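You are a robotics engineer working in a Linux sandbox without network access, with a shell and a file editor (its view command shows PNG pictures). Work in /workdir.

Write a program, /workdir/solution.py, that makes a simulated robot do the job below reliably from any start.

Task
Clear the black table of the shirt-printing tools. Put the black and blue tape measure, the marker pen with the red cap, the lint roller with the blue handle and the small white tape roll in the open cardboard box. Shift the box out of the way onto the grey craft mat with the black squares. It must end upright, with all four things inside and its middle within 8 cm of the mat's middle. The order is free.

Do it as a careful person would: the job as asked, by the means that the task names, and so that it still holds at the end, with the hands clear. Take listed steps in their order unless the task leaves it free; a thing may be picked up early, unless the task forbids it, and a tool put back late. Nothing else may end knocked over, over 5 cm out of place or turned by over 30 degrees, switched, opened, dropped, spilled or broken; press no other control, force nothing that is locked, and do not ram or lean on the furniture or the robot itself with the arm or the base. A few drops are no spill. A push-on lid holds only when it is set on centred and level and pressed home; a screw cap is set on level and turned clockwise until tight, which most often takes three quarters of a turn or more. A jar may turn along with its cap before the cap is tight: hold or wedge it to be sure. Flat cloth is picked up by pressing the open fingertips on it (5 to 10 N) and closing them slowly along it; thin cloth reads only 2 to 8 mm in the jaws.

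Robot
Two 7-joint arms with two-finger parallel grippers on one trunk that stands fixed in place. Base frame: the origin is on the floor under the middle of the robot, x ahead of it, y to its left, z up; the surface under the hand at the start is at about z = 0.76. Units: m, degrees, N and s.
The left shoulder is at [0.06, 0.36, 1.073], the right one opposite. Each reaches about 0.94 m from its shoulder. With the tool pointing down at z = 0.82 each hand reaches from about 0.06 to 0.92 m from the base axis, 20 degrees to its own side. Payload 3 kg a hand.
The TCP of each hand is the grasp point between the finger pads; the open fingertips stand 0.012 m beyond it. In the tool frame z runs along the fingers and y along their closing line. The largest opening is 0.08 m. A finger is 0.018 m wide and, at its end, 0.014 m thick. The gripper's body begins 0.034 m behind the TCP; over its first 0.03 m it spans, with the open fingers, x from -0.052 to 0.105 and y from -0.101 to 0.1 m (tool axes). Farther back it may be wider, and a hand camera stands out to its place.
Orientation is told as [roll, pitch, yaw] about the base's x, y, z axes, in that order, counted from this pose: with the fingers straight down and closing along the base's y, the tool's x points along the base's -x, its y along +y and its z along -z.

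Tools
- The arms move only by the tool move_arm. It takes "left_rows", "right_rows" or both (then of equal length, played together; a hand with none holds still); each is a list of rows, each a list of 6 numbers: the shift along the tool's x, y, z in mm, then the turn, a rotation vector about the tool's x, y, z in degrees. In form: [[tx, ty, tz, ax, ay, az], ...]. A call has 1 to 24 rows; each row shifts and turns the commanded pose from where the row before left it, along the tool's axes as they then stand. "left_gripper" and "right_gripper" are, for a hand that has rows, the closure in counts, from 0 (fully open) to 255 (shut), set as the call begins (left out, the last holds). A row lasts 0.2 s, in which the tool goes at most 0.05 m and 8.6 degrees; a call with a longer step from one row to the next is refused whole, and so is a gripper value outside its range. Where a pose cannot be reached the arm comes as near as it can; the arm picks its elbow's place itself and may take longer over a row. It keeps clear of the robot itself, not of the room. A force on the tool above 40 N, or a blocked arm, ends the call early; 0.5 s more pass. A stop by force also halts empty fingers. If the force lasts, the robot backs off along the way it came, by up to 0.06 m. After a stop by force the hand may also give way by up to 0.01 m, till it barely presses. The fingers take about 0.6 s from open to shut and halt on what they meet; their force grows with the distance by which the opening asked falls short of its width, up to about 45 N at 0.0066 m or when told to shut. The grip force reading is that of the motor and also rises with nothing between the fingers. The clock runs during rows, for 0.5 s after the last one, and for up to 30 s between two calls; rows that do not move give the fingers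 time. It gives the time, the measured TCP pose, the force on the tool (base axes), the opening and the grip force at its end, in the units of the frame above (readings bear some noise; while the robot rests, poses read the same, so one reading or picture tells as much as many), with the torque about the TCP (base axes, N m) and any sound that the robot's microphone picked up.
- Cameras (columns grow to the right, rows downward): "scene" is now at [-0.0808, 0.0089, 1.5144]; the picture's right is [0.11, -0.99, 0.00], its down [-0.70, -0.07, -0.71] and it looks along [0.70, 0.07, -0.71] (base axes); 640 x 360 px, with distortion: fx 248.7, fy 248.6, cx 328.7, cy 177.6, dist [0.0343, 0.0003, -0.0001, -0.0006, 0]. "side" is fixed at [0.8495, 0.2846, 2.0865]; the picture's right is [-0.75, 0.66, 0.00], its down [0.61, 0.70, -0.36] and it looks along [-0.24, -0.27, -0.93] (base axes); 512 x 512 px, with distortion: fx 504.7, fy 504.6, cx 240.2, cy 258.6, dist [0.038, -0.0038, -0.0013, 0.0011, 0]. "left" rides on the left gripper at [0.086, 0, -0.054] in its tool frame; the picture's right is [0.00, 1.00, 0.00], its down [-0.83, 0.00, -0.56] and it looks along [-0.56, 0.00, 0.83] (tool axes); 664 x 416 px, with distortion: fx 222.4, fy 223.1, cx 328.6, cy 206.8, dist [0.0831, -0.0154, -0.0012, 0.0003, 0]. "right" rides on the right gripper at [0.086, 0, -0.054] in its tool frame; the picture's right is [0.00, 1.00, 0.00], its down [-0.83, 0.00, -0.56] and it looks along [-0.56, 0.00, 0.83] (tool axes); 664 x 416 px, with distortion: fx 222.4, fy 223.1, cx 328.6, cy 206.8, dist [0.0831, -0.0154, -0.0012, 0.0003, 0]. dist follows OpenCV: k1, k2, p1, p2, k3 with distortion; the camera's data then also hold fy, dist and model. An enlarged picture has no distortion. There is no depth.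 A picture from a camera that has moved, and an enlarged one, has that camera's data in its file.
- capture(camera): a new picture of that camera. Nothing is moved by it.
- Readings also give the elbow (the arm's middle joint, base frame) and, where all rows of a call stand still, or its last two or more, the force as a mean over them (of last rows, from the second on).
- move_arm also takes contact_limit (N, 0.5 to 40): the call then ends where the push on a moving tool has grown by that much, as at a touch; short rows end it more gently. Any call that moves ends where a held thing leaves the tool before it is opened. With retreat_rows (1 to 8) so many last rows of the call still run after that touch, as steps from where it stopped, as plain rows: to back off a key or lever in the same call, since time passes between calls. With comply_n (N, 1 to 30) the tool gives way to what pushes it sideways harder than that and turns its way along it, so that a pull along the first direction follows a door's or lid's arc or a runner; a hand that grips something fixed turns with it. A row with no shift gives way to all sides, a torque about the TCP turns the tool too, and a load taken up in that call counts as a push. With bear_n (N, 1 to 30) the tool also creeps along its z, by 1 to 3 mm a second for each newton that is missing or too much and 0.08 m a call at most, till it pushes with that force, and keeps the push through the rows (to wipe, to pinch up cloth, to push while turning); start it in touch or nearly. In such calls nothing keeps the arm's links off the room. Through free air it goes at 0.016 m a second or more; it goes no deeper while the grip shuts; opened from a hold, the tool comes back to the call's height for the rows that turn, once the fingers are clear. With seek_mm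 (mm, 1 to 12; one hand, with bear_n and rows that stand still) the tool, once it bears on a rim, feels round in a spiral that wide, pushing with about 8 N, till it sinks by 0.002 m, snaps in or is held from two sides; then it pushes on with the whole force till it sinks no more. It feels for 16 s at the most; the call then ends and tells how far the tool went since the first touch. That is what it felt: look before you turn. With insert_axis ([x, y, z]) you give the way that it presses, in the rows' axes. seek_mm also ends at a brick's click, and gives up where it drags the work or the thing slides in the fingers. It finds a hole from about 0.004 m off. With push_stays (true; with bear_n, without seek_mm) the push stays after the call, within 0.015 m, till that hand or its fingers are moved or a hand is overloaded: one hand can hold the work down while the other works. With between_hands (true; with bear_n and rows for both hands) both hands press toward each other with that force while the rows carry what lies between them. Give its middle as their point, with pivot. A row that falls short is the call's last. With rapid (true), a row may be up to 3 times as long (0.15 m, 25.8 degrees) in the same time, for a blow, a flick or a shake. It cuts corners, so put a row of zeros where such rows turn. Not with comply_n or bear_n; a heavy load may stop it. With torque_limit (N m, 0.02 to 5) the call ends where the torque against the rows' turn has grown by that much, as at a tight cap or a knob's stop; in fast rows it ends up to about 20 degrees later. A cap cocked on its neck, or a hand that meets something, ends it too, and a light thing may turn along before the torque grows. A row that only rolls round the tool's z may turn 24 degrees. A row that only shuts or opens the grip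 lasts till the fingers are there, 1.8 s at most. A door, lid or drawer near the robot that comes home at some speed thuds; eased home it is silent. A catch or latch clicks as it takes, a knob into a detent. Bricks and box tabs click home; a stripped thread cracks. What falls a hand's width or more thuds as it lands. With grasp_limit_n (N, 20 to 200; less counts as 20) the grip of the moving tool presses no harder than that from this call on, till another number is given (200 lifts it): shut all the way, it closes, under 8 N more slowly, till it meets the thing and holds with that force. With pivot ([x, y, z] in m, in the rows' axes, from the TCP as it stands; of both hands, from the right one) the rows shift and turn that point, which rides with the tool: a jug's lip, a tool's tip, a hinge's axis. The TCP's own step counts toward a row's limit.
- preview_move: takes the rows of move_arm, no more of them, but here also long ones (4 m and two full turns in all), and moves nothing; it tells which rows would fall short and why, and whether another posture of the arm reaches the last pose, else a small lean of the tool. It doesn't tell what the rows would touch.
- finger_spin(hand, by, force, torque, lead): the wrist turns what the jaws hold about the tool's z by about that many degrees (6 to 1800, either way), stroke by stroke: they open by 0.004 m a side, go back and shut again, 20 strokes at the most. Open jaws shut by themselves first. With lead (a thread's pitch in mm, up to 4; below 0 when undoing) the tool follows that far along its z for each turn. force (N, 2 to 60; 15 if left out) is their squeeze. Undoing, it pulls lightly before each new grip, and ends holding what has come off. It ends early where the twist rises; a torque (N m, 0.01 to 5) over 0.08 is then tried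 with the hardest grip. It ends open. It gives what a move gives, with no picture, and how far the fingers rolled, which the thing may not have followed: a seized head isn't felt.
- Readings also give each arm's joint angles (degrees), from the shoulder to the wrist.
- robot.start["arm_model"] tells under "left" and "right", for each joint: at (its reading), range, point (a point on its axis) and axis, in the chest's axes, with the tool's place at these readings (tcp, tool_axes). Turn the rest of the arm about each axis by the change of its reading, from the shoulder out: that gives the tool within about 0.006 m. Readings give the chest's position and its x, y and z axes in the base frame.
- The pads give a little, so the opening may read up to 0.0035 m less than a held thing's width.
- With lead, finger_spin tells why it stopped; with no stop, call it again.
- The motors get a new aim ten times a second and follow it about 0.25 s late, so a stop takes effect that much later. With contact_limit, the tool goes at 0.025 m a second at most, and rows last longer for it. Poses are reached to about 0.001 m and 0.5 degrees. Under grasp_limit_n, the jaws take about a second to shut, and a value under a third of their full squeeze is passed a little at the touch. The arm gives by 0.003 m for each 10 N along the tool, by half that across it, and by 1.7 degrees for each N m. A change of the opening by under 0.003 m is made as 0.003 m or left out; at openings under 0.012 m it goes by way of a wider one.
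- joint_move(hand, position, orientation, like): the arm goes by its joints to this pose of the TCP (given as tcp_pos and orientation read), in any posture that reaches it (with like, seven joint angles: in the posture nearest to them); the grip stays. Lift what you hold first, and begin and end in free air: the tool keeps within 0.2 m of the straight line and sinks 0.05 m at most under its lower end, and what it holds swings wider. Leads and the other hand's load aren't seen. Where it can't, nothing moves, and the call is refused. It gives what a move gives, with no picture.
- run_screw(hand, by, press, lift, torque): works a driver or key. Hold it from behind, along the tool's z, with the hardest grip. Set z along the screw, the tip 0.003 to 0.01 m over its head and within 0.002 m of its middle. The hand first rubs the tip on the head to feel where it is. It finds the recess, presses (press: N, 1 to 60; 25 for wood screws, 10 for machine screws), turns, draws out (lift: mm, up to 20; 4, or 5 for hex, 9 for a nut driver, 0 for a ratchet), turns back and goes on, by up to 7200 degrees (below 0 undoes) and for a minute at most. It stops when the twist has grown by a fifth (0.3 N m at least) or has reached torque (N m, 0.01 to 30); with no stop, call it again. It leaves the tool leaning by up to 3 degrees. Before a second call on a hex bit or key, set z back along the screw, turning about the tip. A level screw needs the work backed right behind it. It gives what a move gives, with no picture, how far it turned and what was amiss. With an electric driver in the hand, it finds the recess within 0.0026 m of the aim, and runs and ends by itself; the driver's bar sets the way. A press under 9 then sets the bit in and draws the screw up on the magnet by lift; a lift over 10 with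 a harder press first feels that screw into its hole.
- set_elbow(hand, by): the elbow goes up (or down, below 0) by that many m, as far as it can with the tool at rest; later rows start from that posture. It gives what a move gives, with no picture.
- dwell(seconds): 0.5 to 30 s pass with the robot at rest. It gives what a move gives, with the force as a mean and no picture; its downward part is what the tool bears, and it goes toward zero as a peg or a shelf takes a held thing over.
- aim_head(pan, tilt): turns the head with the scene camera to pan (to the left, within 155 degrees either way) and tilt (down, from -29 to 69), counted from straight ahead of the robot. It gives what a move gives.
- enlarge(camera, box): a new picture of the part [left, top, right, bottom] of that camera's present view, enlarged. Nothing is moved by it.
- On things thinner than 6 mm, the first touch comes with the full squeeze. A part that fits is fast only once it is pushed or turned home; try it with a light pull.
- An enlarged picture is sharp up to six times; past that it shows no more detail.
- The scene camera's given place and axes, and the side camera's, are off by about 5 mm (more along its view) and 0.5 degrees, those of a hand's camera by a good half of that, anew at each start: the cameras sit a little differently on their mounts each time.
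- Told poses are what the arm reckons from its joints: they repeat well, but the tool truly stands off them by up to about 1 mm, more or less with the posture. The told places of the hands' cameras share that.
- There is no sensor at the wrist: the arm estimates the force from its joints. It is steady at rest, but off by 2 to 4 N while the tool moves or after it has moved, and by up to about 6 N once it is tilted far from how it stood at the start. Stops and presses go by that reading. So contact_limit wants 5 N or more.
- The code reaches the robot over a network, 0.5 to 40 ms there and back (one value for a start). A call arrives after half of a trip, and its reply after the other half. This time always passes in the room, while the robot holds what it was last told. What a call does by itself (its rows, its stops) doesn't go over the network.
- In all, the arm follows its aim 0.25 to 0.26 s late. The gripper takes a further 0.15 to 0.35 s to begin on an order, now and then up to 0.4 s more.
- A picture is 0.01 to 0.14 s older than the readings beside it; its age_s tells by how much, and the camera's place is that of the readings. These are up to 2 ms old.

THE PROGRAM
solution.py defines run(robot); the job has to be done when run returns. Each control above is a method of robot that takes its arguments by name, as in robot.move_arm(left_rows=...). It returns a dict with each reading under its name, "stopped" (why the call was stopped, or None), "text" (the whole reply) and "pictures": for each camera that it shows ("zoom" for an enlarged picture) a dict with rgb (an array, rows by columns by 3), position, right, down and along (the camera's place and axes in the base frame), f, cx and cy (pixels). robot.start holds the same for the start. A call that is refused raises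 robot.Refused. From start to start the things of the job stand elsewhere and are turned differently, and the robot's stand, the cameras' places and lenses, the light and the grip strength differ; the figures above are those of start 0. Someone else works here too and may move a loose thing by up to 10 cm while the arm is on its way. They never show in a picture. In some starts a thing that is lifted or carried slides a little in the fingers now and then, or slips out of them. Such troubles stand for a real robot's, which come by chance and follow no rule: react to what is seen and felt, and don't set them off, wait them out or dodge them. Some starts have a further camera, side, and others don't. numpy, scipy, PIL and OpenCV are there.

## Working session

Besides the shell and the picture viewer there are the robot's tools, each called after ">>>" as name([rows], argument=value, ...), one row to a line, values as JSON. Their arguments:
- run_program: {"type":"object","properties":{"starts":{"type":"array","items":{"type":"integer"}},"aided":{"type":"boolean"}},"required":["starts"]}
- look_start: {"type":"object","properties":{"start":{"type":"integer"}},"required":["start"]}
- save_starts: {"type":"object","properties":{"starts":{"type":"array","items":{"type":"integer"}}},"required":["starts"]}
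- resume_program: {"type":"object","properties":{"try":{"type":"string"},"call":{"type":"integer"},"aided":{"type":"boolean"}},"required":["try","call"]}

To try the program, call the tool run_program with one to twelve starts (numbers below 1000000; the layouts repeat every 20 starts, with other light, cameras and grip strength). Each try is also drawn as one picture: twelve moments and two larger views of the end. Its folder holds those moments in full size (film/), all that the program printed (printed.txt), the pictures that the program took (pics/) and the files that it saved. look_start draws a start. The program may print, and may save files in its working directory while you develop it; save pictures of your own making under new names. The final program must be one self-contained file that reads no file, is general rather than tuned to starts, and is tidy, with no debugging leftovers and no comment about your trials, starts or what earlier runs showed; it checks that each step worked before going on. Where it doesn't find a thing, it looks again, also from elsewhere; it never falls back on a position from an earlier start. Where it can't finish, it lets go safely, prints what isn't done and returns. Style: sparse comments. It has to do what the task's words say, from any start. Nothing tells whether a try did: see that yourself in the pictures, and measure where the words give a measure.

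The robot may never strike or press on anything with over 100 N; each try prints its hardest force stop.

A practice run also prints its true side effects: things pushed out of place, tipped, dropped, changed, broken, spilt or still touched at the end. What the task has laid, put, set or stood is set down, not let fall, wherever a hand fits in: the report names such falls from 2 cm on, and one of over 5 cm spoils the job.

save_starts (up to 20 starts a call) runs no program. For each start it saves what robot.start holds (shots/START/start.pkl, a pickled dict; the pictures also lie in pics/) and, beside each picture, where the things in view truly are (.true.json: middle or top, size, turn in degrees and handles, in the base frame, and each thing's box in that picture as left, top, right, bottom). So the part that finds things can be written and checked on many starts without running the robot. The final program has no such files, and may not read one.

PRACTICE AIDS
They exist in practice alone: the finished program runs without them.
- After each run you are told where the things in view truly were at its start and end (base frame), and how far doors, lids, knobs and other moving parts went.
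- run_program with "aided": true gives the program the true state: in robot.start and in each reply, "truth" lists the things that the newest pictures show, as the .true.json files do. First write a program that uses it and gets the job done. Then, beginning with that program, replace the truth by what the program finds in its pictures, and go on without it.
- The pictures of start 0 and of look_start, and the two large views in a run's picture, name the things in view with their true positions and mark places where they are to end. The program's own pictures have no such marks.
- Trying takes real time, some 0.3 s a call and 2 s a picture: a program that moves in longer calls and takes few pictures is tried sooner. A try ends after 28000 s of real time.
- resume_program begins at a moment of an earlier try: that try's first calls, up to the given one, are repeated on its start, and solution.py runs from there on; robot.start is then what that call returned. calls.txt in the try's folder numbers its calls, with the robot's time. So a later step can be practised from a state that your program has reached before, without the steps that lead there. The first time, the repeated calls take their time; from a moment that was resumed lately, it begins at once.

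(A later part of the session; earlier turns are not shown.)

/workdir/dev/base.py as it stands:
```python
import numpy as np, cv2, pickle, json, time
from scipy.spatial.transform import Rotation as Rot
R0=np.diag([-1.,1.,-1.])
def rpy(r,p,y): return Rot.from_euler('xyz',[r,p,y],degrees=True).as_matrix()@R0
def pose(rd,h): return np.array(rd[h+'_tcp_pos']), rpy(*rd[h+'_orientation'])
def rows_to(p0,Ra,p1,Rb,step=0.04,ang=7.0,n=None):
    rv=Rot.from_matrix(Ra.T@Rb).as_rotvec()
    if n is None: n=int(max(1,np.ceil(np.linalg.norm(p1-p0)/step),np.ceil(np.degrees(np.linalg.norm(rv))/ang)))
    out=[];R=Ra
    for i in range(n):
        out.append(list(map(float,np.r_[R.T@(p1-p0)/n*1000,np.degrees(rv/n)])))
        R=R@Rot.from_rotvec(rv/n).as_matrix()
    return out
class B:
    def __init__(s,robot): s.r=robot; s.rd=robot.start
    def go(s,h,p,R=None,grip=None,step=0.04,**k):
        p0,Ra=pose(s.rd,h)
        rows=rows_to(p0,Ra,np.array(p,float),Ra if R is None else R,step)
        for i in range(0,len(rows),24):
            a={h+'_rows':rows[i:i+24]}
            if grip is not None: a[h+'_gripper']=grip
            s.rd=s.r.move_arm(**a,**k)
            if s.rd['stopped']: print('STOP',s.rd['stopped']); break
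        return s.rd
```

```bash
cd /workdir; python3 -c "
import json,glob,numpy as np
for s in range(20):
    T={}
    for f in sorted(glob.glob(f'shots/{s}/**/*.true.json',recursive=True)):
        d=json.load(open(f))
        L=d if isinstance(d,list) else d.get('things',d)
        for t in L:
            if 'size' in t: T[t['name']]=t
    def g(n):
        t=T.get(n)
        return '   --  ' if not t else '(%.3f,%.3f,%4d)'%(t['centre'][0],t['centre'][1],t.get('yaw',0))
    r=T.get('white tape roll');m=T.get('marker pen')
    d=lambda t:np.hypot(t['centre'][0]-.06,t['centre'][1]-.36) if t else 0
    print(s,'ring',g('white tape roll'),'%.2f'%d(r),'mark',g('marker pen'),'%.2f'%d(m),'rol',g('lint roller'),'tm',g('tape measure'),'box',g('open cardboard box'),T['open cardboard box']['tilt'],'mat',g('craft mat'))
"
```

```text
0 ring (0.415,0.264, 135) 0.37 mark (0.358,0.167,-167) 0.36 rol (0.268,0.000, -90) tm (0.348,-0.264,  29) box (0.490,0.060, -92) 3 mat (0.890,0.090, -90)
1 ring (0.445,0.178,  31) 0.43 mark (0.342,0.496, 148) 0.31 rol (0.318,0.100, -90) tm (0.375,-0.245,  14) box (0.546,0.159, -88) 6 mat (0.940,0.190, -90)
2 ring (0.268,0.325,  62) 0.21 mark (0.305,0.142,  87) 0.33 rol (0.267,-0.050, -90) tm (0.308,-0.414, 176) box (0.487,0.008, -90) 0 mat (0.890,0.040, -90)
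3 ring (0.382,0.324,  66) 0.32 mark (0.341,0.153, -63) 0.35 rol (0.268,0.050, -90) tm (0.389,-0.259, -19) box (0.487,0.108, -90) 0 mat (0.890,0.140, -90)
4 ring (0.446,0.298,-152) 0.39 mark (0.356,0.187, -40) 0.34 rol (0.267,-0.050, -90) tm (0.392,-0.193,  16) box (0.487,0.008, -90) 0 mat (0.890,0.040, -90)
5 ring (0.322,0.464,-112) 0.28 mark (0.349,0.398,   1) 0.29 rol (0.318,0.100, -90) tm (0.491,-0.034,-145) box (0.537,0.158, -90) 0 mat (0.940,0.190, -90)
6 ring (0.384,0.423, -29) 0.33 mark (0.402,0.115,  30) 0.42 rol (0.318,0.050, -90) tm (0.467,-0.299,-134) box (0.544,0.112, -89) 6 mat (0.940,0.140, -90)
7 ring (0.315,0.229,  -4) 0.29 mark (0.416,0.236,  83) 0.38 rol (0.318,0.050, -90) tm (0.381,-0.191, -35) box (0.537,0.108, -90) 0 mat (0.940,0.140, -90)
8 ring (0.353,0.402,  97) 0.30 mark (0.381,0.280, 100) 0.33 rol (0.318,0.100, -90) tm (0.320,-0.139, -53) box (0.537,0.158, -90) 0 mat (0.940,0.190, -90)
9 ring (0.345,0.530,-119) 0.33 mark (0.439,0.281,  19) 0.39 rol (0.318,0.100, -90) tm (0.395,-0.151,-177) box (0.535,0.160, -91) 4 mat (0.940,0.190, -90)
10 ring (0.432,0.265,  35) 0.38 mark (0.292,0.492,  81) 0.27 rol (0.318,0.050, -90) tm (0.361,-0.338, -72) box (0.537,0.108, -90) 0 mat (0.940,0.140, -90)
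11 ring (0.430,0.243, 122) 0.39 mark (0.344,0.459,   3) 0.30 rol (0.268,0.050, -90) tm (0.333,-0.283, 121) box (0.485,0.104, -90) 4 mat (0.890,0.140, -90)
12 ring (0.390,0.113, -25) 0.41 mark (0.323,0.246,  39) 0.29 rol (0.268,0.050, -90) tm (0.403,-0.149,-125) box (0.495,0.111, -90) 6 mat (0.890,0.140, -90)
13 ring (0.280,0.127, 125) 0.32 mark (0.375,0.367, 174) 0.32 rol (0.267,-0.050, -90) tm (0.318,-0.208,  44) box (0.487,0.008, -90) 0 mat (0.890,0.040, -90)
14 ring (0.351,0.273,  25) 0.30 mark (0.453,0.198,-124) 0.43 rol (0.318,0.050, -90) tm (0.446,-0.116, 126) box (0.538,0.109, -90) 4 mat (0.940,0.140, -90)
15 ring (0.429,0.530,   9) 0.41 mark (0.405,0.334, -54) 0.35 rol (0.318,0.100, -90) tm (0.353,-0.244, -64) box (0.540,0.163, -90) 5 mat (0.940,0.190, -90)
16 ring (0.422,0.230, -31) 0.38 mark (0.384,0.406, -72) 0.33 rol (0.268,0.050, -90) tm (0.304,-0.371,  43) box (0.486,0.103, -90) 5 mat (0.890,0.140, -90)
17 ring (0.369,0.313, 169) 0.31 mark (0.354,0.141,   2) 0.37 rol (0.267,-0.050, -90) tm (0.393,-0.202, 141) box (0.484,0.011, -91) 4 mat (0.890,0.040, -90)
18 ring (0.411,0.319,-130) 0.35 mark (0.362,0.042, -12) 0.44 rol (0.267,-0.050, -90) tm (0.399,-0.191, -63) box (0.496,0.009, -89) 6 mat (0.890,0.040, -90)
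19 ring (0.338,0.553, 158) 0.34 mark (0.360,0.372, -58) 0.30 rol (0.318,0.100, -90) tm (0.389,-0.185,-167) box (0.537,0.158, -90) 0 mat (0.940,0.190, -90)
```

```bash
cd /workdir; cp dev/base.py solution.py; cat >> solution.py <<'EOF'
def run(robot):
    b=B(robot)
    b.go('right',(0.36,-0.42,1.14),rpy(0,0,0))
    h='left'
    def show(tag):
        print(tag,b.rd[h+'_tcp_pos'],b.rd[h+'_orientation'],b.rd[h+'_joint angles'],b.rd[h+'_elbow'])
    for (x,y) in ((0.268,0.325),(0.292,0.492),(0.322,0.464)):
        for yaw in (-120,-30,60):
            b.go(h,(0.45,0.33,1.1),rpy(0,0,yaw))
            b.go(h,(x,y,1.05),rpy(0,0,yaw)); show('hover %d'%yaw)
            p0,Ra=pose(b.rd,h)
            rows=rows_to(p0,Ra,np.array([x,y,0.775]),rpy(0,0,yaw),0.025)
            r=robot.preview_move(left_rows=rows)
            print('   ',{k:v for k,v in r.items() if k!='text'},r['text'][:700].replace('\n',' | '))
    b.go(h,(0.268,0.325,1.05),rpy(0,0,-30))
    b.go(h,(0.268,0.325,0.85),rpy(0,0,-30)); show('down'); print(b.rd['text'][:900])
    try:
        b.rd=robot.joint_move(hand=h,position=[0.268,0.325,0.9],orientation=[0,0,-30]); show('jm'); print(b.rd['text'][:600])
        b.go(h,(0.268,0.325,0.81),rpy(0,0,-30)); show('down'); print(b.rd['text'][:300])
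    except robot.Refused as e: print('refused',e)
EOF
```

```text
(no output)
```

>>> run_program(starts=[2], aided=true)

```text
start 2: the program ran to its end; ended at 62 s after 34 calls; force stops 0; side effects: none; picture: runs/008_start2/film.png
truly, at the start (base frame, m): tape measure middle [0.308, -0.414, 0.793], turned 176.0 degrees; open cardboard box middle [0.487, 0.008, 0.84], turned -90.0 degrees; marker pen middle [0.305, 0.142, 0.769], turned 87.0 degrees; lint roller middle [0.267, -0.05, 0.786], turned -90.0 degrees; white tape roll middle [0.268, 0.325, 0.769], turned 62.0 degrees; craft mat middle [0.89, 0.04, 0.761], turned -90.0 degrees; flower transfer middle [0.57, 0.37, 0.76], its own corners [[0.515, 0.414, 0.76], [0.526, 0.315, 0.76], [0.625, 0.325, 0.76], [0.615, 0.425, 0.76]], 100% lying open; wave transfer middle [0.565, 0.245, 0.76], its own corners [[0.52, 0.299, 0.76], [0.511, 0.199, 0.76], [0.61, 0.191, 0.76], [0.619, 0.29, 0.76]], 100% lying open
truly, at the end (base frame, m): tape measure middle [0.308, -0.414, 0.793], turned 176.0 degrees; open cardboard box middle [0.487, 0.008, 0.84], turned -90.0 degrees; marker pen middle [0.305, 0.142, 0.769], turned 87.0 degrees; lint roller middle [0.267, -0.05, 0.786], turned -90.0 degrees; white tape roll middle [0.307, 0.292, 0.769], turned 62.0 degrees; craft mat middle [0.89, 0.04, 0.761], turned -90.0 degrees; blank fabric patch middle [0.4, 0.47, 0.761], its own corners [[0.357, 0.512, 0.761], [0.363, 0.422, 0.761], [0.443, 0.428, 0.761], [0.437, 0.518, 0.761]], 100% lying open; flower transfer middle [0.57, 0.37, 0.76], its own corners [[0.515, 0.414, 0.76], [0.526, 0.315, 0.76], [0.625, 0.325, 0.76], [0.615, 0.425, 0.76]], 100% lying open; wave transfer middle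 [0.565, 0.245, 0.76], its own corners [[0.52, 0.299, 0.76], [0.511, 0.199, 0.76], [0.61, 0.191, 0.76], [0.619, 0.29, 0.76]], 100% lying open; blank photo plate middle [0.6, 0.52, 0.761], turned -87.0 degrees; sticky roll middle [0.267, -0.104, 0.786], turned to 0.0 degrees (shut 0.0, open 360.0)
truly, parts that move: sticky roll turns from 0 (shut) to 360 (open) degrees: 0 at the start, 0 to 0 on the way, 0 at the end
{'name': 'wave transfer', 'centre': [0.565, 0.245, 0.76], 'corners': [[0.619, 0.29, 0.76], [0.52, 0.299, 0.76], [0.511, 0.199, 0.76], [0.61, 0.191, 0.76]], 'top_z': 0.76, 'own_corners': [[0.52, 0.299, 0.76], [0.511, 0.199, 0.76], [0.61, 0.191, 0.76], [0.619, 0.29, 0.76]], 'lies_open': 1.0}], 'pictures': {}} every row is in reach
down [0.2685, 0.3247, 0.9982] [-0.3, 0.2, -30.0] [-44.3, -98.3, 52.4, 173.7, 53.3, 102.5, -69.3] [-0.1231, 0.09, 1.0769]
clock: 56.9
left_tcp_pos: [0.2685, 0.3247, 0.9982]
left_orientation: [-0.3, 0.2, -30.0]
left_wrist_force: [-0.9, 3.2, 1.1]
left_moment: [-0.39, -0.12, -0.03]
left_grip_width: 0.08
left_grip_force: 0.0
left_joint angles: [-44.3, -98.3, 52.4, 173.7, 53.3, 102.5, -69.3]
left_elbow: [-0.1231, 0.09, 1.0769]
left hand out of reach, approached as far as the arm can: row 2 (row 2: joint 2, 4 at its end (1 is at the shoulder); short by 0.028 m and 0.0 degrees)
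right_tcp_pos: [0.3597, -0.4189, 1.1404]
right_orientation: [0.0, 0.0, 0.0]
right_wrist_force: [-0.4, 0.4, -1.5]
right_moment: [-0.11, -0.03, -0.03]
right_grip_width: 0.08
right_grip_force: 0.1
right_joint angles: [3.0, -48.0, -10.9, 149.3, -8.2, 78.3, -2.7]
right_elbow: [-0.1198, -0.3851, 1.345]
left joints allow a turn about the tool's z of: [30.0, -10.0]
chest position: [-0.0001, 0.0001, 1.073]
chest axes: [[1.0, 0.0, 0.0001], [0.0, 1.0,
jm [0.2683, 0.3249, 0.8997] [0.1, -0.1, -30.1] [72.0, -16.6, -52.4, 160.2, 154.8, -32.5, -167.8] [0.1089, 0.4198, 1.3899]
clock: 61.1
left_tcp_pos: [0.2683, 0.3249, 0.8997]
left_orientation: [0.1, -0.1, -30.1]
left_wrist_force: [-0.7, 1.9, 0.1]
left_moment: [-0.15, 0.07, 0.04]
left_grip_width: 0.08
left_grip_force: 0.0
left_joint angles: [72.0, -16.6, -52.4, 160.2, 154.8, -32.5, -167.8]
left_elbow: [0.1089, 0.4198, 1.3899]
right_tcp_pos: [0.3598, -0.4192, 1.1403]
right_orientation: [0.0, 0.0, 0.0]
right_wrist_force: [-0.2, -0.3, -0.5]
right_moment: [-0.04, 0.03, 0.07]
right_grip_width: 0.08
right_grip_force: 0.0
right_joint angles: [3.0, -48.0, -10.9, 149.3, -8.2, 78.3, -2.7]
right_elbow: [-0.1198, -0.3851, 1.345
down [0.2671, 0.3247, 0.81] [-0.4, 0.3, -30.0] [141.7, -13.1, -117.6, 163.3, 133.5, -15.6, -141.1] [0.1911, 0.3699, 1.372]
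clock: 62.5
left_tcp_pos: [0.2671, 0.3247, 0.81]
left_orientation: [-0.4, 0.3, -30.0]
left_wrist_force: [-3.5, 3.4, 2.1]
left_moment: [-0.36, -0.19, -0.07]
left_grip_width: 0.08
left_grip_force: 0.0
left_joint angles: [141.7, -13.1, -117.6, 163.3, 133.5, -15.6, -141.1]
left_elbow: [0.1911, 0.3699, 1
```

```bash
cd /workdir; python3 - <<'EOF'
import re
for l in open('runs/008_start2/printed.txt'):
    if l.startswith('hover'): print(l.strip())
    elif l.startswith('    {'): print('   ',l[l.rfind("'pictures': {}}")+15:].strip()[:600], '| keys', re.findall(r"^    \{('[^t].{0,200})",l)[:1])
EOF
```

```text
hover -120 [0.2674, 0.3245, 1.0511] [-0.1, 0.0, -119.7] [15.3, -70.5, -5.1, 172.2, -5.0, 78.4, -105.1] [-0.199, 0.439, 1.256]
    left hand would fall short: row 3, 4, 5, 6, 7, 8, 9, 10, 11, 12 (row 3: joint 2, 4 at its end (1 is at the shoulder); short by 0.013 m and 0.0 degrees; another posture of the arm reaches the last pose) | keys ["'stopped': None, 'left hand would fall short': 'row 3, 4, 5, 6, 7, 8, 9, 10, 11, 12 (row 3: joint 2, 4 at its end (1 is at the shoulder); short by 0.013 m and 0.0 degrees; another posture of the arm rea"]
hover -30 [0.2684, 0.325, 1.0494] [0.1, 0.0, -30.0] [-2.4, -71.2, 11.1, 172.3, 10.6, 78.8, -30.9] [-0.2123, 0.3329, 1.251]
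    left hand would fall short: row 3, 4, 5, 6, 7, 8, 9, 10, 11 (row 3: joint 2, 4 at its end (1 is at the shoulder); short by 0.024 m and 0.0 degrees; another posture of the arm reaches the last pose) | keys ["'stopped': None, 'left hand would fall short': 'row 3, 4, 5, 6, 7, 8, 9, 10, 11 (row 3: joint 2, 4 at its end (1 is at the shoulder); short by 0.024 m and 0.0 degrees; another posture of the arm reaches"]
hover 60 [0.2691, 0.3258, 1.0494] [-0.4, 0.1, 59.7] [-19.3, -76.4, 25.1, 171.4, 24.8, 84.0, 44.1] [-0.2021, 0.2309, 1.22]
    left hand would fall short: row 3, 4, 5, 6, 7, 8, 9, 10, 11 (row 3: joint 2, 4 at its end (1 is at the shoulder); short by 0.024 m and 0.0 degrees; another posture of the arm reaches the last pose) | keys ["'stopped': None, 'left hand would fall short': 'row 3, 4, 5, 6, 7, 8, 9, 10, 11 (row 3: joint 2, 4 at its end (1 is at the shoulder); short by 0.024 m and 0.0 degrees; another posture of the arm reaches"]
hover -120 [0.2919, 0.4921, 1.0489] [0.1, 0.0, -120.4] [-3.3, -58.9, -24.9, 165.5, -22.2, 72.1, -130.1] [-0.1731, 0.3811, 1.3]
    every row is in reach | keys ["'stopped': None, 'every row is in reach': '', 'truth': [{'name': 'tape measure', 'centre': [0.308, -0.414, 0.793], 'size': [0.072, 0.032, 0.067], 'yaw': 176.0, 'tilt': 1, 'foot_top_z': [0.76, 0.827]}, {"]
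hover -30 [0.2928, 0.4913, 1.0482] [-0.1, -0.5, -30.1] [-20.4, -54.8, -9.1, 166.5, -7.4, 67.9, -53.0] [-0.143, 0.2981, 1.3218]
    every row is in reach | keys ["'stopped': None, 'every row is in reach': '', 'truth': [{'name': 'tape measure', 'centre': [0.308, -0.414, 0.793], 'size': [0.072, 0.032, 0.067], 'yaw': 176.0, 'tilt': 1, 'foot_top_z': [0.76, 0.827]}, {"]
hover 60 [0.2923, 0.4914, 1.0503] [-0.2, -0.1, 59.7] [-38.8, -54.9, 8.9, 166.2, 7.9, 68.4, 23.1] [-0.097, 0.2169, 1.3209]
    every row is in reach | keys ["'stopped': None, 'every row is in reach': '', 'truth': [{'name': 'tape measure', 'centre': [0.308, -0.414, 0.793], 'size': [0.072, 0.032, 0.067], 'yaw': 176.0, 'tilt': 1, 'foot_top_z': [0.76, 0.827]}, {"]
hover -120 [0.3218, 0.4626, 1.0484] [0.2, -0.1, -119.9] [0.9, -53.6, -21.5, 164.0, -18.2, 68.6, -125.3] [-0.148, 0.3931, 1.3219]
    every row is in reach | keys ["'stopped': None, 'every row is in reach': '', 'truth': [{'name': 'tape measure', 'centre': [0.308, -0.414, 0.793], 'size': [0.072, 0.032, 0.067], 'yaw': 176.0, 'tilt': 1, 'foot_top_z': [0.76, 0.827]}, {"]
hover -30 [0.322, 0.4643, 1.0488] [-0.2, -0.4, -30.3] [-17.1, -50.4, -4.8, 164.5, -3.6, 65.7, -49.0] [-0.1248, 0.311, 1.3378]
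    every row is in reach | keys ["'stopped': None, 'every row is in reach': '', 'truth': [{'name': 'tape measure', 'centre': [0.308, -0.414, 0.793], 'size': [0.072, 0.032, 0.067], 'yaw': 176.0, 'tilt': 1, 'foot_top_z': [0.76, 0.827]}, {"]
hover 60 [0.323, 0.4654, 1.0499] [-0.3, -0.1, 59.9] [-35.0, -51.2, 12.6, 164.2, 10.9, 66.5, 28.5] [-0.0899, 0.233, 1.334]
    every row is in reach | keys ["'stopped': None, 'every row is in reach': '', 'truth': [{'name': 'tape measure', 'centre': [0.308, -0.414, 0.793], 'size': [0.072, 0.032, 0.067], 'yaw': 176.0, 'tilt': 1, 'foot_top_z': [0.76, 0.827]}, {"]
```

```bash
cd /workdir; cp dev/base.py solution.py; cat >> solution.py <<'EOF'
def run(robot):
    b=B(robot)
    b.go('right',(0.36,-0.42,1.14),rpy(0,0,0))
    h='left'
    def show(tag):
        print(tag,b.rd['clock'],b.rd[h+'_tcp_pos'],b.rd[h+'_orientation'],b.rd[h+'_joint angles'],b.rd[h+'_elbow'],[l for l in b.rd['text'].split('\n') if 'reach' in l or 'short' in l],b.rd[h+'_wrist_force'])
    S=np.array([0.06,0.36])
    for r,bear,yaw in ((0.28,20,-60),(0.25,20,-60),(0.21,20,-60),(0.21,20,60),(0.21,20,-150),(0.18,20,-30)):
        u=np.array([np.cos(np.radians(bear)),np.sin(np.radians(bear))])
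        g=S+0.33*u; t=S+r*u
        print('---',r,yaw)
        b.go(h,(*g,1.01),rpy(0,0,yaw)); show('gate hi')
        b.go(h,(*g,0.844),step=0.03); show('gate lo')
        b.go(h,(*t,0.844),step=0.02); show('hover  ')
        b.go(h,(*t,0.78),step=0.005,contact_limit=10); show('down   ')
        b.go(h,(*t,0.844),step=0.02); show('up     ')
        b.go(h,(*g,0.844),step=0.02); show('gate lo')
        b.go(h,(*g,1.01),step=0.03); show('gate hi')
EOF
```

```text
(no output)
```

>>> run_program(starts=[3])

```text
start 3: the program ran to its end; ended at 73 s after 45 calls; force stops 0; side effects: none; picture: runs/009_start3/film.png
truly, at the start (base frame, m): tape measure middle [0.389, -0.259, 0.793], turned -19.0 degrees; open cardboard box middle [0.487, 0.108, 0.84], turned -90.0 degrees; marker pen middle [0.341, 0.153, 0.769], turned -63.0 degrees; lint roller middle [0.268, 0.05, 0.786], turned -90.0 degrees; white tape roll middle [0.382, 0.324, 0.769], turned 66.0 degrees; craft mat middle [0.89, 0.14, 0.761], turned -90.0 degrees; wave transfer middle [0.565, 0.345, 0.76], its own corners [[0.52, 0.399, 0.76], [0.511, 0.299, 0.76], [0.611, 0.291, 0.76], [0.619, 0.39, 0.76]], 100% lying open
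truly, at the end (base frame, m): tape measure middle [0.389, -0.259, 0.793], turned -19.0 degrees; open cardboard box middle [0.487, 0.108, 0.84], turned -90.0 degrees; marker pen middle [0.341, 0.153, 0.769], turned -63.0 degrees; lint roller middle [0.268, 0.05, 0.786], turned -90.0 degrees; white tape roll middle [0.382, 0.324, 0.769], turned 66.0 degrees; craft mat middle [0.89, 0.14, 0.761], turned -90.0 degrees; blank fabric patch middle [0.4, 0.57, 0.761], its own corners [[0.357, 0.612, 0.761], [0.363, 0.522, 0.761], [0.443, 0.528, 0.761], [0.437, 0.618, 0.761]], 100% lying open; flower transfer middle [0.57, 0.47, 0.76], its own corners [[0.515, 0.514, 0.76], [0.526, 0.415, 0.76], [0.625, 0.425, 0.76], [0.615, 0.525, 0.76]], 100% lying open; wave transfer middle [0.565, 0.345, 0.76], its own corners [[0.52, 0.399, 0.76], [0.511, 0.299, 0.76], [0.611, 0.291, 0.76], [0.619, 0.39, 0.76]], 100% lying open; blank photo plate middle [0.6, 0.62, 0.761], turned -87.0 degrees; heat tape roll middle [0.725, 0.535, 0.767], turned -90.0 degrees
shoulder); short by 0.019 m and 0.0 degrees)'] [-0.2, -0.6, 0.1]
gate lo 60.8 [0.3421, 0.4696, 0.8757] [1.6, -0.7, -166.7] [-89.6, -98.7, 88.4, 165.3, 90.8, 100.5, 118.6] [0.14, 0.0471, 1.0269] ['left hand out of reach, approached as far as the arm can: row 3 (row 3: joint 2, 7 at its end (1 is at the shoulder); short by 0.009 m and 0.0 degrees)'] [-0.8, -1.2, 0.5]
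gate hi 62.5 [0.3699, 0.4736, 1.0104] [1.5, -0.6, -166.7] [-98.2, -90.1, 63.1, 154.0, 65.7, 103.1, 118.6] [0.1781, 0.0579, 1.1099] [] [-0.7, -0.3, -0.1]
--- 0.18 -30
gate hi 63.3 [0.37, 0.4742, 1.0107] [1.8, -0.6, -163.4] [-103.2, -98.8, 62.7, 153.4, 69.4, 111.7, 118.6] [0.2039, 0.067, 1.0619] ['left hand out of reach, approached as far as the arm can: row 1 (row 1: joint 2, 7 at its end (1 is at the shoulder); short by 0.001 m and 4.0 degrees)'] [0.3, -1.3, 0.6]
gate lo 64.2 [0.3686, 0.4759, 0.9836] [1.9, -0.6, -163.9] [-101.2, -99.1, 67.3, 155.6, 73.2, 109.5, 118.6] [0.1961, 0.0639, 1.0541] ['left hand out of reach, approached as far as the arm can: row 2 (row 2: joint 2, 7 at its end (1 is at the shoulder); short by 0.028 m and 1.0 degrees)'] [-0.1, -2.3, 1.3]
hover   65.4 [0.343, 0.4676, 0.9582] [2.4, -0.7, -163.9] [-94.9, -98.8, 70.6, 161.8, 74.7, 106.8, 119.1] [0.1639, 0.051, 1.052] ['left hand out of reach, approached as far as the arm can: row 3 (row 3: joint 2, 7 at its end (1 is at the shoulder); short by 0.019 m and 1.0 degrees)'] [1.0, -1.6, 1.1]
down    69.1 [0.3133, 0.4612, 0.914] [2.7, -1.1, -164.8] [-87.1, -98.6, 78.8, 169.1, 81.0, 103.4, 119.1] [0.125, 0.041, 1.0421] ['left hand out of reach, approached as far as the arm can: row 6 (row 6: joint 2, 7 at its end (1 is at the shoulder); short by 0.006 m and 0.0 degrees)'] [-1.0, -2.1, 1.3]
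up      69.8 [0.3055, 0.4589, 0.9081] [3.2, -1.0, -165.3] [-85.4, -98.2, 79.8, 170.7, 81.8, 103.1, 118.6] [0.1161, 0.04, 1.0419] ['left hand out of reach, approached as far as the arm can: row 1 (row 1: joint 2, 7 at its end (1 is at the shoulder); short by 0.009 m and 0.0 degrees)'] [-0.1, -0.6, 1.1]
gate lo 71.3 [0.3436, 0.4696, 0.8696] [3.2, -1.2, -165.9] [-91.2, -98.7, 89.2, 164.7, 92.1, 102.1, 118.6] [0.1489, 0.0489, 1.026] ['left hand out of reach, approached as far as the arm can: row 4 (row 4: joint 2, 7 at its end (1 is at the shoulder); short by 0.019 m and 1.0 degrees)'] [-0.4, -1.3, 1.0]
gate hi 72.8 [0.3688, 0.4736, 1.0104] [3.2, -1.2, -165.8] [-99.5, -89.6, 62.9, 153.6, 65.7, 104.7, 118.6] [0.185, 0.061, 1.1129] [] [0.3, 0.2, 0.9]
```

```bash
cd /workdir; cut -c1-260 runs/009_start3/printed.txt | head -42
```

```text
--- 0.28 -60
gate hi 4.9 [0.3696, 0.4723, 1.0099] [-0.1, -0.3, -60.1] [-2.1, -37.3, -18.8, 161.6, -13.3, 54.9, -69.6] [-0.0701, 0.3821, 1.3719] [] [0.1, 0.2, 2.1]
gate lo 6.7 [0.3696, 0.4751, 0.8445] [0.4, 0.1, -59.9] [2.9, -5.8, -25.9, 168.6, -9.5, 16.5, -73.7] [0.103, 0.3939, 1.3951] [] [0.2, -0.6, 1.2]
hover   8.1 [0.3241, 0.4553, 0.8443] [0.1, 0.1, -59.9] [28.1, -20.6, -64.6, 173.7, -51.7, 24.0, -45.8] [0.0259, 0.4632, 1.3811] [] [0.6, 0.2, 1.5]
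down    9.5 [0.3237, 0.4555, 0.8294] [0.0, 0.0, -59.9] [33.0, -13.9, -68.6, 173.6, -49.0, 17.3, -47.3] [0.063, 0.45, 1.3871] ["left hand out of reach, approached as far as the arm can: row 4 (row 4: the arm would meet the robot's body; short by 0.004 m and 0.0
up      10.2 [0.3233, 0.4554, 0.8434] [0.1, 0.0, -59.9] [27.8, -20.3, -64.5, 173.8, -51.6, 23.6, -46.0] [0.0269, 0.461, 1.3821] [] [1.2, -1.3, 0.6]
gate lo 11.4 [0.3703, 0.4735, 0.8444] [-0.1, 0.0, -59.8] [44.9, -13.7, -75.4, 166.4, -38.4, 21.5, -53.6] [0.0778, 0.4548, 1.3848] [] [-0.5, -1.5, 0.1]
gate hi 13.1 [0.3688, 0.4718, 1.0098] [0.1, 0.1, -59.9] [24.5, -48.4, -44.8, 159.9, -36.1, 63.7, -51.0] [-0.0949, 0.4951, 1.327] [] [-0.1, 0.2, -1.0]
--- 0.25 -60
gate hi 13.9 [0.3708, 0.4734, 1.0101] [0.0, 0.0, -59.8] [24.8, -47.9, -45.1, 159.5, -36.0, 63.6, -51.2] [-0.0927, 0.495, 1.3281] [] [-0.5, 0.1, 0.0]
gate lo 15.6 [0.3698, 0.4727, 0.8438] [0.0, 0.0, -59.9] [45.3, -13.8, -75.8, 166.5, -39.2, 21.5, -52.9] [0.0781, 0.4561, 1.385] [] [-0.1, -0.2, 1.2]
hover   19.9 [0.3021, 0.4485, 0.8435] [0.1, -0.1, -59.9] [-77.2, -61.8, 88.6, 173.9, 85.5, 62.1, -130.2] [0.0791, 0.071, 1.224] ['left hand out of reach, approached as far as the arm can: row 4 (row 4: joint 4 at its end (1 is at the shoulder); short by 0.008 
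down    23.1 [0.2953, 0.4458, 0.7797] [0.0, -0.2, -59.9] [-88.6, -59.2, 108.2, 170.4, 102.5, 56.8, -137.6] [0.131, 0.074, 1.213] [] [-0.3, -0.2, 1.9]
up      24.2 [0.296, 0.4457, 0.8224] [-0.1, -0.2, -59.9] [-79.7, -57.2, 94.1, 173.8, 90.2, 57.1, -132.3] [0.0932, 0.0811, 1.2391] ['left hand out of reach, approached as far as the arm can: row 3 (row 3: joint 4 at its end (1 is at the shoulder); short by 0.00
gate lo 25.8 [0.3705, 0.4725, 0.8438] [-0.1, -0.1, -59.9] [-93.8, -58.3, 92.6, 161.1, 81.1, 59.5, -131.6] [0.1602, 0.0951, 1.236] [] [-1.3, -1.7, 0.6]
gate hi 27.6 [0.3695, 0.473, 1.0104] [0.0, -0.1, -59.8] [-83.4, -67.7, 59.1, 157.1, 53.7, 80.6, -123.5] [0.099, 0.077, 1.2321] [] [0.4, -0.4, -0.9]
--- 0.21 -60
gate hi 28.3 [0.3705, 0.4731, 1.0102] [0.0, -0.1, -60.4] [-83.5, -67.5, 59.2, 156.9, 53.7, 80.5, -123.9] [0.0992, 0.0779, 1.2329] [] [0.0, -0.1, -0.5]
gate lo 30.1 [0.3693, 0.4715, 0.8432] [0.0, -0.1, -60.4] [-93.5, -58.2, 92.7, 161.4, 81.4, 59.3, -132.1] [0.1591, 0.0951, 1.2358] [] [0.6, 0.1, 1.3]
hover   31.5 [0.3011, 0.4481, 0.844] [-0.1, 0.1, -60.3] [-76.9, -74.5, 92.0, 173.8, 90.1, 74.4, -130.8] [0.0711, 0.044, 1.1547] ['left hand out of reach, approached as far as the arm can: row 4 (row 4: joint 4 at its end (1 is at the shoulder); short by 0.007 
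down    32.5 [0.3006, 0.4478, 0.8396] [-0.3, 0.0, -60.3] [-77.5, -71.2, 92.3, 173.7, 90.0, 71.3, -131.2] [0.075, 0.049, 1.172] ['left hand out of reach, approached as far as the arm can: row 2 (row 2: joint 4 at its end (1 is at the shoulder); short by 0.006 m
up      33.2 [0.2997, 0.4478, 0.8399] [-0.7, 0.2, -60.3] [-77.6, -72.1, 92.4, 173.6, 89.7, 72.3, -131.0] [0.0761, 0.048, 1.167] ['left hand out of reach, approached as far as the arm can: row 1 (row 1: joint 4 at its end (1 is at the shoulder); short by 0.015 
gate lo 34.6 [0.3702, 0.4725, 0.8443] [-0.8, 0.2, -60.4] [-93.4, -73.0, 93.3, 160.4, 86.5, 73.4, -133.1] [0.1601, 0.0622, 1.161] [] [-1.0, -1.1, 1.7]
gate hi 36.3 [0.3687, 0.4733, 1.0096] [-0.7, 0.1, -60.3] [-89.4, -76.6, 61.9, 155.8, 58.6, 89.1, -128.5] [0.1298, 0.0611, 1.184] [] [-0.1, -0.7, -1.2]
--- 0.21 60
gate hi 40.5 [0.3708, 0.4723, 1.0095] [0.0, -0.1, 60.0] [-92.1, -82.3, 62.9, 155.5, 62.1, 93.7, -10.4] [0.1451, 0.0549, 1.152] [] [-0.5, -1.4, 0.6]
gate lo 42.2 [0.3701, 0.473, 0.8438] [0.0, -0.1, 59.9] [-92.4, -80.5, 93.9, 160.9, 90.5, 79.7, -13.1] [0.1561, 0.051, 1.12] [] [-0.2, -1.3, 0.8]
hover   43.8 [0.3019, 0.4481, 0.8447] [0.0, -0.1, 60.0] [-76.8, -74.3, 91.8, 173.8, 90.1, 74.1, -10.5] [0.0711, 0.0439, 1.156] ['left hand out of reach, approached as far as the arm can: row 5 (row 5: joint 4 at its end (1 is at the shoulder); short by 0.013 m
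down    44.7 [0.3015, 0.447, 0.8397] [0.0, 0.0, 59.9] [-77.1, -71.5, 92.4, 173.8, 90.3, 71.4, -10.6] [0.073, 0.048, 1.17] ['left hand out of reach, approached as far as the arm can: row 2 (row 2: joint 4 at its end (1 is at the shoulder); short by 0.005 m and 
up      45.5 [0.3006, 0.4471, 0.84] [0.4, 0.3, 59.9] [-77.3, -71.5, 92.3, 173.7, 89.7, 71.6, -10.5] [0.074, 0.0479, 1.1701] ['left hand out of reach, approached as far as the arm can: row 1 (row 1: joint 4 at its end (1 is at the shoulder); short by 0.015 m an
gate lo 46.8 [0.37, 0.473, 0.844] [0.5, 0.4, 59.9] [-93.3, -72.8, 93.3, 160.6, 86.6, 73.0, -12.9] [0.16, 0.0621, 1.1619] [] [-1.3, -0.7, -0.4]
gate hi 48.6 [0.369, 0.4728, 1.0104] [0.3, 0.2, 60.0] [-89.2, -76.7, 61.7, 155.9, 58.7, 88.9, -8.1] [0.1291, 0.0598, 1.184] [] [0.6, -1.9, 0.4]
--- 0.21 -150
gate hi 53.3 [0.369, 0.4748, 1.0106] [0.3, -0.1, -163.8] [-101.9, -98.7, 62.9, 153.9, 69.1, 109.9, 118.9] [0.1969, 0.064, 1.0619] ['left hand out of reach, approached as far as the arm can: row 21 (row 21: joint 2, 7 at its end (1 is at the shoulder); short by
gate lo 54.3 [0.3677, 0.4768, 0.9839] [0.4, -0.1, -164.4] [-99.8, -99.1, 67.5, 156.2, 72.9, 107.7, 118.8] [0.1892, 0.061, 1.0541] ['left hand out of reach, approached as far as the arm can: row 2 (row 2: joint 2, 7 at its end (1 is at the shoulder); short by 0
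hover   55.2 [0.3511, 0.4716, 0.9632] [0.9, -0.3, -164.8] [-95.5, -98.7, 70.4, 160.4, 74.5, 105.6, 118.8] [0.1683, 0.052, 1.0531] ['left hand out of reach, approached as far as the arm can: row 2 (row 2: joint 2, 7 at its end (1 is at the shoulder); short by 0
down    58.7 [0.3278, 0.4659, 0.9197] [1.0, -0.3, -165.7] [-88.4, -98.8, 78.5, 166.9, 80.9, 102.1, 119.0] [0.132, 0.043, 1.0411] ['left hand out of reach, approached as far as the arm can: row 6 (row 6: joint 2, 7 at its end (1 is at the shoulder); short by 0.
up      59.7 [0.3153, 0.4624, 0.9073] [1.5, -0.4, -166.2] [-85.6, -98.3, 80.8, 169.6, 82.8, 101.3, 118.7] [0.1171, 0.0399, 1.0409] ['left hand out of reach, approached as far as the arm can: row 2 (row 2: joint 2, 7 at its end (1 is at the shoulder); short by 
gate lo 60.8 [0.3421, 0.4696, 0.8757] [1.6, -0.7, -166.7] [-89.6, -98.7, 88.4, 165.3, 90.8, 100.5, 118.6] [0.14, 0.0471, 1.0269] ['left hand out of reach, approached as far as the arm can: row 3 (row 3: joint 2, 7 at its end (1 is at the shoulder); short by 0.
gate hi 62.5 [0.3699, 0.4736, 1.0104] [1.5, -0.6, -166.7] [-98.2, -90.1, 63.1, 154.0, 65.7, 103.1, 118.6] [0.1781, 0.0579, 1.1099] [] [-0.7, -0.3, -0.1]
--- 0.18 -30
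gate hi 63.3 [0.37, 0.4742, 1.0107] [1.8, -0.6, -163.4] [-103.2, -98.8, 62.7, 153.4, 69.4, 111.7, 118.6] [0.2039, 0.067, 1.0619] ['left hand out of reach, approached as far as the arm can: row 1 (row 1: joint 2, 7 at its end (1 is at the shoulder); short by 0.
```

```bash
cd /workdir; cat runs/007_start1/printed.txt | cut -c1-250; grep -n -B3 -A1 "left the tool" runs/007_start1/moves.txt | cut -c1-150; echo; cat runs/007_start3/printed.txt | cut -c1-250;  grep -n "lift_and_carry" runs/007_start3/moves.txt | cut -c1-170
```

```text
27.9 lift_and_carry [0.5697 0.0409 0.9043] 0.0123 stopped in row 12 (left hand): the force on the tool changed by as much as was asked; the commanded pose now l []
105.7 stow [0.5461 0.2388 1.0441] 0.0 stopped in row 9 (left hand): the held thing left the tool; the commanded pose is now the measured one []
165.4 stow [0.4906 0.0632 1.0394] 0.0 stopped in row 5 (left hand): the held thing left the tool; the commanded pose is now the measured one []
183.1 stow [0.5408 0.0791 1.0336] 0.0 stopped in row 3 (left hand): the held thing left the tool; the commanded pose is now the measured one []
203.0 stow [ 0.4771 -0.1319  1.0338] 0.0 stopped in row 9 (right hand): the held thing left the tool; the commanded pose is now the measured one []
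Not done: stuck
46-99.8 pick left 15 {'contact_limit': 10} [0.3536 0.4874 0.7755] [  0.3   0.3 -31.8] w=0.0469 F=[0.8, 0.8, -0.1] None
47-100.9 grip left 1 {'left_gripper': 255} [0.3535 0.4875 0.7755] [  0.3   0.3 -31.8] w=0.0158 F=[0.7, 0.8, 0.1] None
48-103.5 pick left 10 {} [0.3535 0.4867 1.012 ] [  0.2   0.3 -31.8] w=0.0158 F=[1.2, 0.5, -0.5] None
49:105.7 stow left 15 {} [0.5461 0.2388 1.0441] [  0.5   0.5 -14.4] w=0.0 F=[0.9, -0.5, 0.1] stopped in row 9 (left hand): the held thing left the too
50-107.0 view_from left 4 {'left_gripper': 0} [0.4202 0.2594 1.0799] [ 0.  24.6  0.1] w=0.08 F=[1.4, 0.6, -0.3] None
--
78-159.5 pick left 15 {'contact_limit': 10} [0.3185 0.0878 0.7854] [ -0.1   0.1 -90. ] w=0.08 F=[0.1, 0.4, -1.9] None
79-161.3 grip left 1 {'left_gripper': 255} [0.3186 0.0876 0.7854] [  0.    0.1 -90. ] w=0.0505 F=[0.0, 0.6, -1.4] None
80-163.8 pick left 9 {} [0.3179 0.0878 1.0103] [  0.    0.  -90.1] w=0.0505 F=[0.8, 0.7, -3.7] None
81:165.4 stow left 10 {} [0.4906 0.0632 1.0394] [  0.    0.1 -69.6] w=0.0 F=[1.0, -1.0, -1.0] stopped in row 5 (left hand): the held thing left the to
82-167.9 view_from left 10 {'left_gripper': 0} [0.4197 0.2598 1.0803] [-0.1 25.1  0.1] w=0.08 F=[1.3, -1.3, -0.4] None
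--
87-177.6 pick left 15 {'contact_limit': 10} [0.4491 0.1076 0.7854] [ -0.1   0.  -74.1] w=0.08 F=[-0.5, -0.3, -0.9] None
88-179.4 grip left 1 {'left_gripper': 255} [0.449  0.1075 0.7855] [ -0.1   0.  -74. ] w=0.0505 F=[-0.4, -0.3, -1.1] None
89-181.9 pick left 9 {} [0.4487 0.1072 1.01  ] [ -0.1   0.  -74. ] w=0.0505 F=[0.3, -1.0, -1.4] None
90:183.1 stow left 7 {} [0.5408 0.0791 1.0336] [ -0.3   0.  -63.3] w=0.0 F=[-0.1, 1.8, -0.1] stopped in row 3 (left hand): the held thing left the too
91-185.6 view_from left 9 {'left_gripper': 0} [0.42   0.26   1.0792] [ 0.1 25.   0. ] w=0.0794 F=[0.8, 0.4, -1.4] None
--
97-196.1 pick right 14 {'contact_limit': 10} [ 0.3654 -0.2476  0.8053] [-0.1  0.  14. ] w=0.0619 F=[-1.8, -0.1, 0.8] None
98-197.8 grip right 1 {'right_gripper': 255} [ 0.3652 -0.2476  0.8053] [ 0.  0. 14.] w=0.0319 F=[-1.2, 1.2, -1.1] None
99-200.8 pick right 9 {} [ 0.3653 -0.2463  1.0093] [-0.1  0.1 14. ] w=0.0319 F=[-0.1, -1.6, -3.8] None
100:203.0 stow right 21 {} [ 0.4771 -0.1319  1.0338] [ 0.3  0.1 79.8] w=0.0 F=[0.7, -2.4, 0.3] stopped in row 9 (right hand): the held thing left the 
101-205.5 park right 10 {} [ 0.3597 -0.4195  1.1397] [ 0.1  0.1 -0.1] w=0.0 F=[-0.1, 1.3, 0.1] None

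22.7 lift_and_carry [0.5189 0.1099 0.9328] 0.0 stopped in row 7 (left hand): the held thing left the tool; the commanded pose is now the measured one []
8:20.6 lift_and_carry left 4 {} [0.3931 0.1099 0.9326] [ -0.1   0.1 -90.1] w=0.0144 F=[0.4, 0.8, -1.4] None
9:22.7 lift_and_carry left 7 {} [0.5189 0.1099 0.9328] [  0.1   0.1 -90.1] w=0.0 F=[-0.4, -1.0, 0.8] stopped in row 7 (left hand): the held thing left the tool; the comma
17:37.7 lift_and_carry left 4 {} [0.5044 0.11   0.9323] [ -0.2   0.2 -88.8] w=0.0143 F=[0.2, -0.5, -1.9] None
18:38.4 lift_and_carry left 1 {} [0.5195 0.1099 0.9324] [ -0.1   0.2 -88.8] w=0.0143 F=[-1.6, 0.3, -0.8] None
19:39.8 lift_and_carry left 4 {} [0.5193 0.0395 0.9327] [  0.1   0.2 -90.1] w=0.0143 F=[-0.3, 0.7, -2.1] None
20:42.8 lift_and_carry left 12 {'contact_limit': 8} [0.519  0.0396 0.8981] [  0.1   0.2 -90.1] w=0.0143 F=[-0.2, -0.4, 0.4] None
118:244.8 lift_and_carry left 4 {} [0.5247 0.0382 0.9308] [ -0.2   0.2 -91. ] w=0.0146 F=[0.4, -1.8, -4.6] None
119:248.9 lift_and_carry left 14 {} [0.7921 0.0387 0.9307] [ -0.1   0.  -91. ] w=0.0146 F=[0.9, 0.3, -5.6] None
120:250.6 lift_and_carry left 6 {} [0.7928 0.1384 0.9313] [  0.1   0.3 -90.2] w=0.0146 F=[0.1, -1.3, -5.7] None
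121:253.6 lift_and_carry left 12 {'contact_limit': 8} [0.7939 0.1381 0.8977] [  0.2   0.2 -90.2] w=0.0146 F=[-0.2, -1.2, -2.7] None
```

```bash
cd /workdir; for s in 4 5 6; do echo == $s; cat runs/007_start$s/printed.txt | cut -c1-200 | head -8;  grep -n "lift_and_carry" runs/007_start$s/moves.txt | cut -c1-150 | head -14; done; echo == 0; grep -n "lift_and_carry" runs/006_start0/moves.txt | cut -c1-150
```

```text
== 4
8:18.6 lift_and_carry left 4 {} [0.3936 0.0103 0.9326] [ -0.1  -0.1 -90. ] w=0.0146 F=[-0.9, -1.8, -1.2] None
9:20.5 lift_and_carry left 7 {} [0.5189 0.0105 0.9322] [ -0.1  -0.1 -90. ] w=0.0146 F=[-1.4, -0.7, -2.2] None
10:21.4 lift_and_carry left 2 {} [0.5187 0.0403 0.9325] [ -0.1  -0.1 -90. ] w=0.0146 F=[-0.4, 0.1, -1.2] None
11:24.3 lift_and_carry left 12 {'contact_limit': 8} [0.5188 0.0403 0.8977] [ -0.1  -0.1 -90. ] w=0.0146 F=[0.4, -0.8, -0.6] None
108:219.3 lift_and_carry left 4 {} [0.5237 0.0427 0.9286] [ -0.2   0.2 -90.8] w=0.0156 F=[0.1, -0.6, -5.2] None
109:223.1 lift_and_carry left 13 {} [0.7772 0.0427 0.9281] [  0.1  -0.2 -90.9] w=0.0156 F=[0.3, -1.6, -5.3] None
110:223.8 lift_and_carry left 1 {} [0.7776 0.0454 0.9281] [ -0.3   0.  -89.9] w=0.0156 F=[-0.1, -1.1, -5.1] None
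111:226.8 lift_and_carry left 12 {'contact_limit': 8} [0.7775 0.0451 0.8955] [  0.2   0.  -89.9] w=0.0156 F=[-0.4, -0.4, -0.7] None
== 5
166.7 pick [0.3218 0.4637 0.8355] 0.08 stopped in row 4 (left hand): the arm was blocked (arm near the robot's body); the commanded pose is now the m []
Not done: the box could not be shifted
8:21.1 lift_and_carry left 4 {} [0.4434 0.1601 0.9322] [ -0.3   0.  -89.9] w=0.0144 F=[-0.4, -0.3, -1.4] None
9:23.1 lift_and_carry left 7 {} [0.5696 0.1609 0.9317] [ -0.3   0.  -89.9] w=0.0144 F=[-1.7, 0.6, -0.6] None
10:25.1 lift_and_carry left 7 {} [0.5693 0.04   0.932 ] [  0.   -0.2 -89.9] w=0.0144 F=[-0.8, 0.0, -1.7] None
11:28.1 lift_and_carry left 12 {'contact_limit': 8} [0.5692 0.0407 0.8971] [  0.1  -0.2 -89.9] w=0.0144 F=[0.0, -0.8, 0.6] None
120:194.6 lift_and_carry left 4 {} [0.5745 0.0405 0.9316] [ -0.3   0.1 -89.8] w=0.0144 F=[-0.9, 0.8, -1.3] None
121:197.8 lift_and_carry left 13 {} [0.798  0.0429 0.9307] [  0.    0.2 -89.5] w=0.0144 F=[-0.4, 0.8, -0.1] None
122:200.9 lift_and_carry left 12 {'contact_limit': 8} [0.7974 0.0427 0.898 ] [  0.1  -0.1 -89.5] w=0.0144 F=[-0.4, 0.3, 0.3] None
== 6
71.4 lower_into_box [0.6953 0.0653 0.7891] 0.0482 stopped in row 22 (left hand): the force on the tool changed by as much as was asked; the commanded pose now l []
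164.0 lower_into_box [0.672  0.0717 0.7947] 0.0508 stopped in row 20 (left hand): the force on the tool changed by as much as was asked; the commanded pose now l []
187.3 pick [ 0.4609 -0.3059  0.9283] 0.0 stopped in row 6 (right hand): the held thing left the tool; the commanded pose is now the measured one []
252.1 lift_and_carry [0.7986 0.0446 0.9303] 0.007 stopped in row 4 (left hand): the force on the tool changed by as much as was asked; the commanded pose now li []
Not done: the box could not be shifted
8:18.5 lift_and_carry left 2 {} [0.4572 0.1135 0.932 ] [ -0.2   0.  -89. ] w=0.0144 F=[-0.8, -0.1, -1.9] None
9:20.4 lift_and_carry left 6 {} [0.5697 0.1138 0.9316] [  0.1   0.  -89. ] w=0.0144 F=[-0.6, 2.5, -0.1] None
10:21.8 lift_and_carry left 4 {} [0.569  0.0414 0.9322] [  0.3   0.1 -90.1] w=0.0144 F=[-0.7, -0.4, -0.9] None
11:24.8 lift_and_carry left 12 {'contact_limit': 8} [0.569  0.0409 0.8972] [  0.2   0.1 -90.1] w=0.0144 F=[-1.4, -0.6, -0.2] None
119:247.6 lift_and_carry left 4 {} [0.5775 0.0441 0.9333] [ -0.2   0.2 -90.9] w=0.0072 F=[-1.5, 0.3, -3.6] None
120:250.6 lift_and_carry left 12 {} [0.799  0.0447 0.9325] [ -0.1   0.2 -90.9] w=0.007 F=[-2.1, -1.4, -2.7] None
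121:252.1 lift_and_carry left 12 {'contact_limit': 8} [0.7986 0.0446 0.9303] [  0.1   0.2 -90.9] w=0.007 F=[-2.6, -1.8, -0.7] stopped in row 4 (left h
== 0
8:15.1 lift_and_carry left 3 {} [0.3995 0.0653 0.9322] [ -0.2   0.1 -92.1] w=0.0136 F=[0.4, -1.3, -1.5] None
9:16.9 lift_and_carry left 6 {} [0.5185 0.0653 0.9322] [ -0.2   0.2 -92.1] w=0.0136 F=[-0.9, 1.2, -1.9] None
10:17.8 lift_and_carry left 2 {} [0.519  0.0399 0.9324] [ -0.1   0.  -90.2] w=0.0136 F=[-0.5, 1.2, -1.5] None
11:20.8 lift_and_carry left 12 {'contact_limit': 8} [0.5192 0.0398 0.8995] [ -0.1  -0.4 -90.2] w=0.0136 F=[-0.9, 1.0, 4.0] None
105:205.6 lift_and_carry left 4 {} [0.5259 0.0404 0.9316] [ -0.3   0.  -92. ] w=0.0143 F=[-0.8, 0.5, -6.3] None
106:209.1 lift_and_carry left 14 {} [0.7895 0.0408 0.9319] [  0.2  -0.1 -92.1] w=0.0133 F=[-0.4, 0.0, -6.4] None
107:210.9 lift_and_carry left 3 {} [0.7916 0.089  0.9314] [  0.1   0.  -90. ] w=0.0119 F=[0.2, 0.2, -5.4] None
108:213.7 lift_and_carry left 12 {'contact_limit': 8} [0.7909 0.0893 0.9097] [  0.1  -0.3 -90. ] w=0.0119 F=[-0.3, 0.9, -4.5] stopped in row 11 (left 
```

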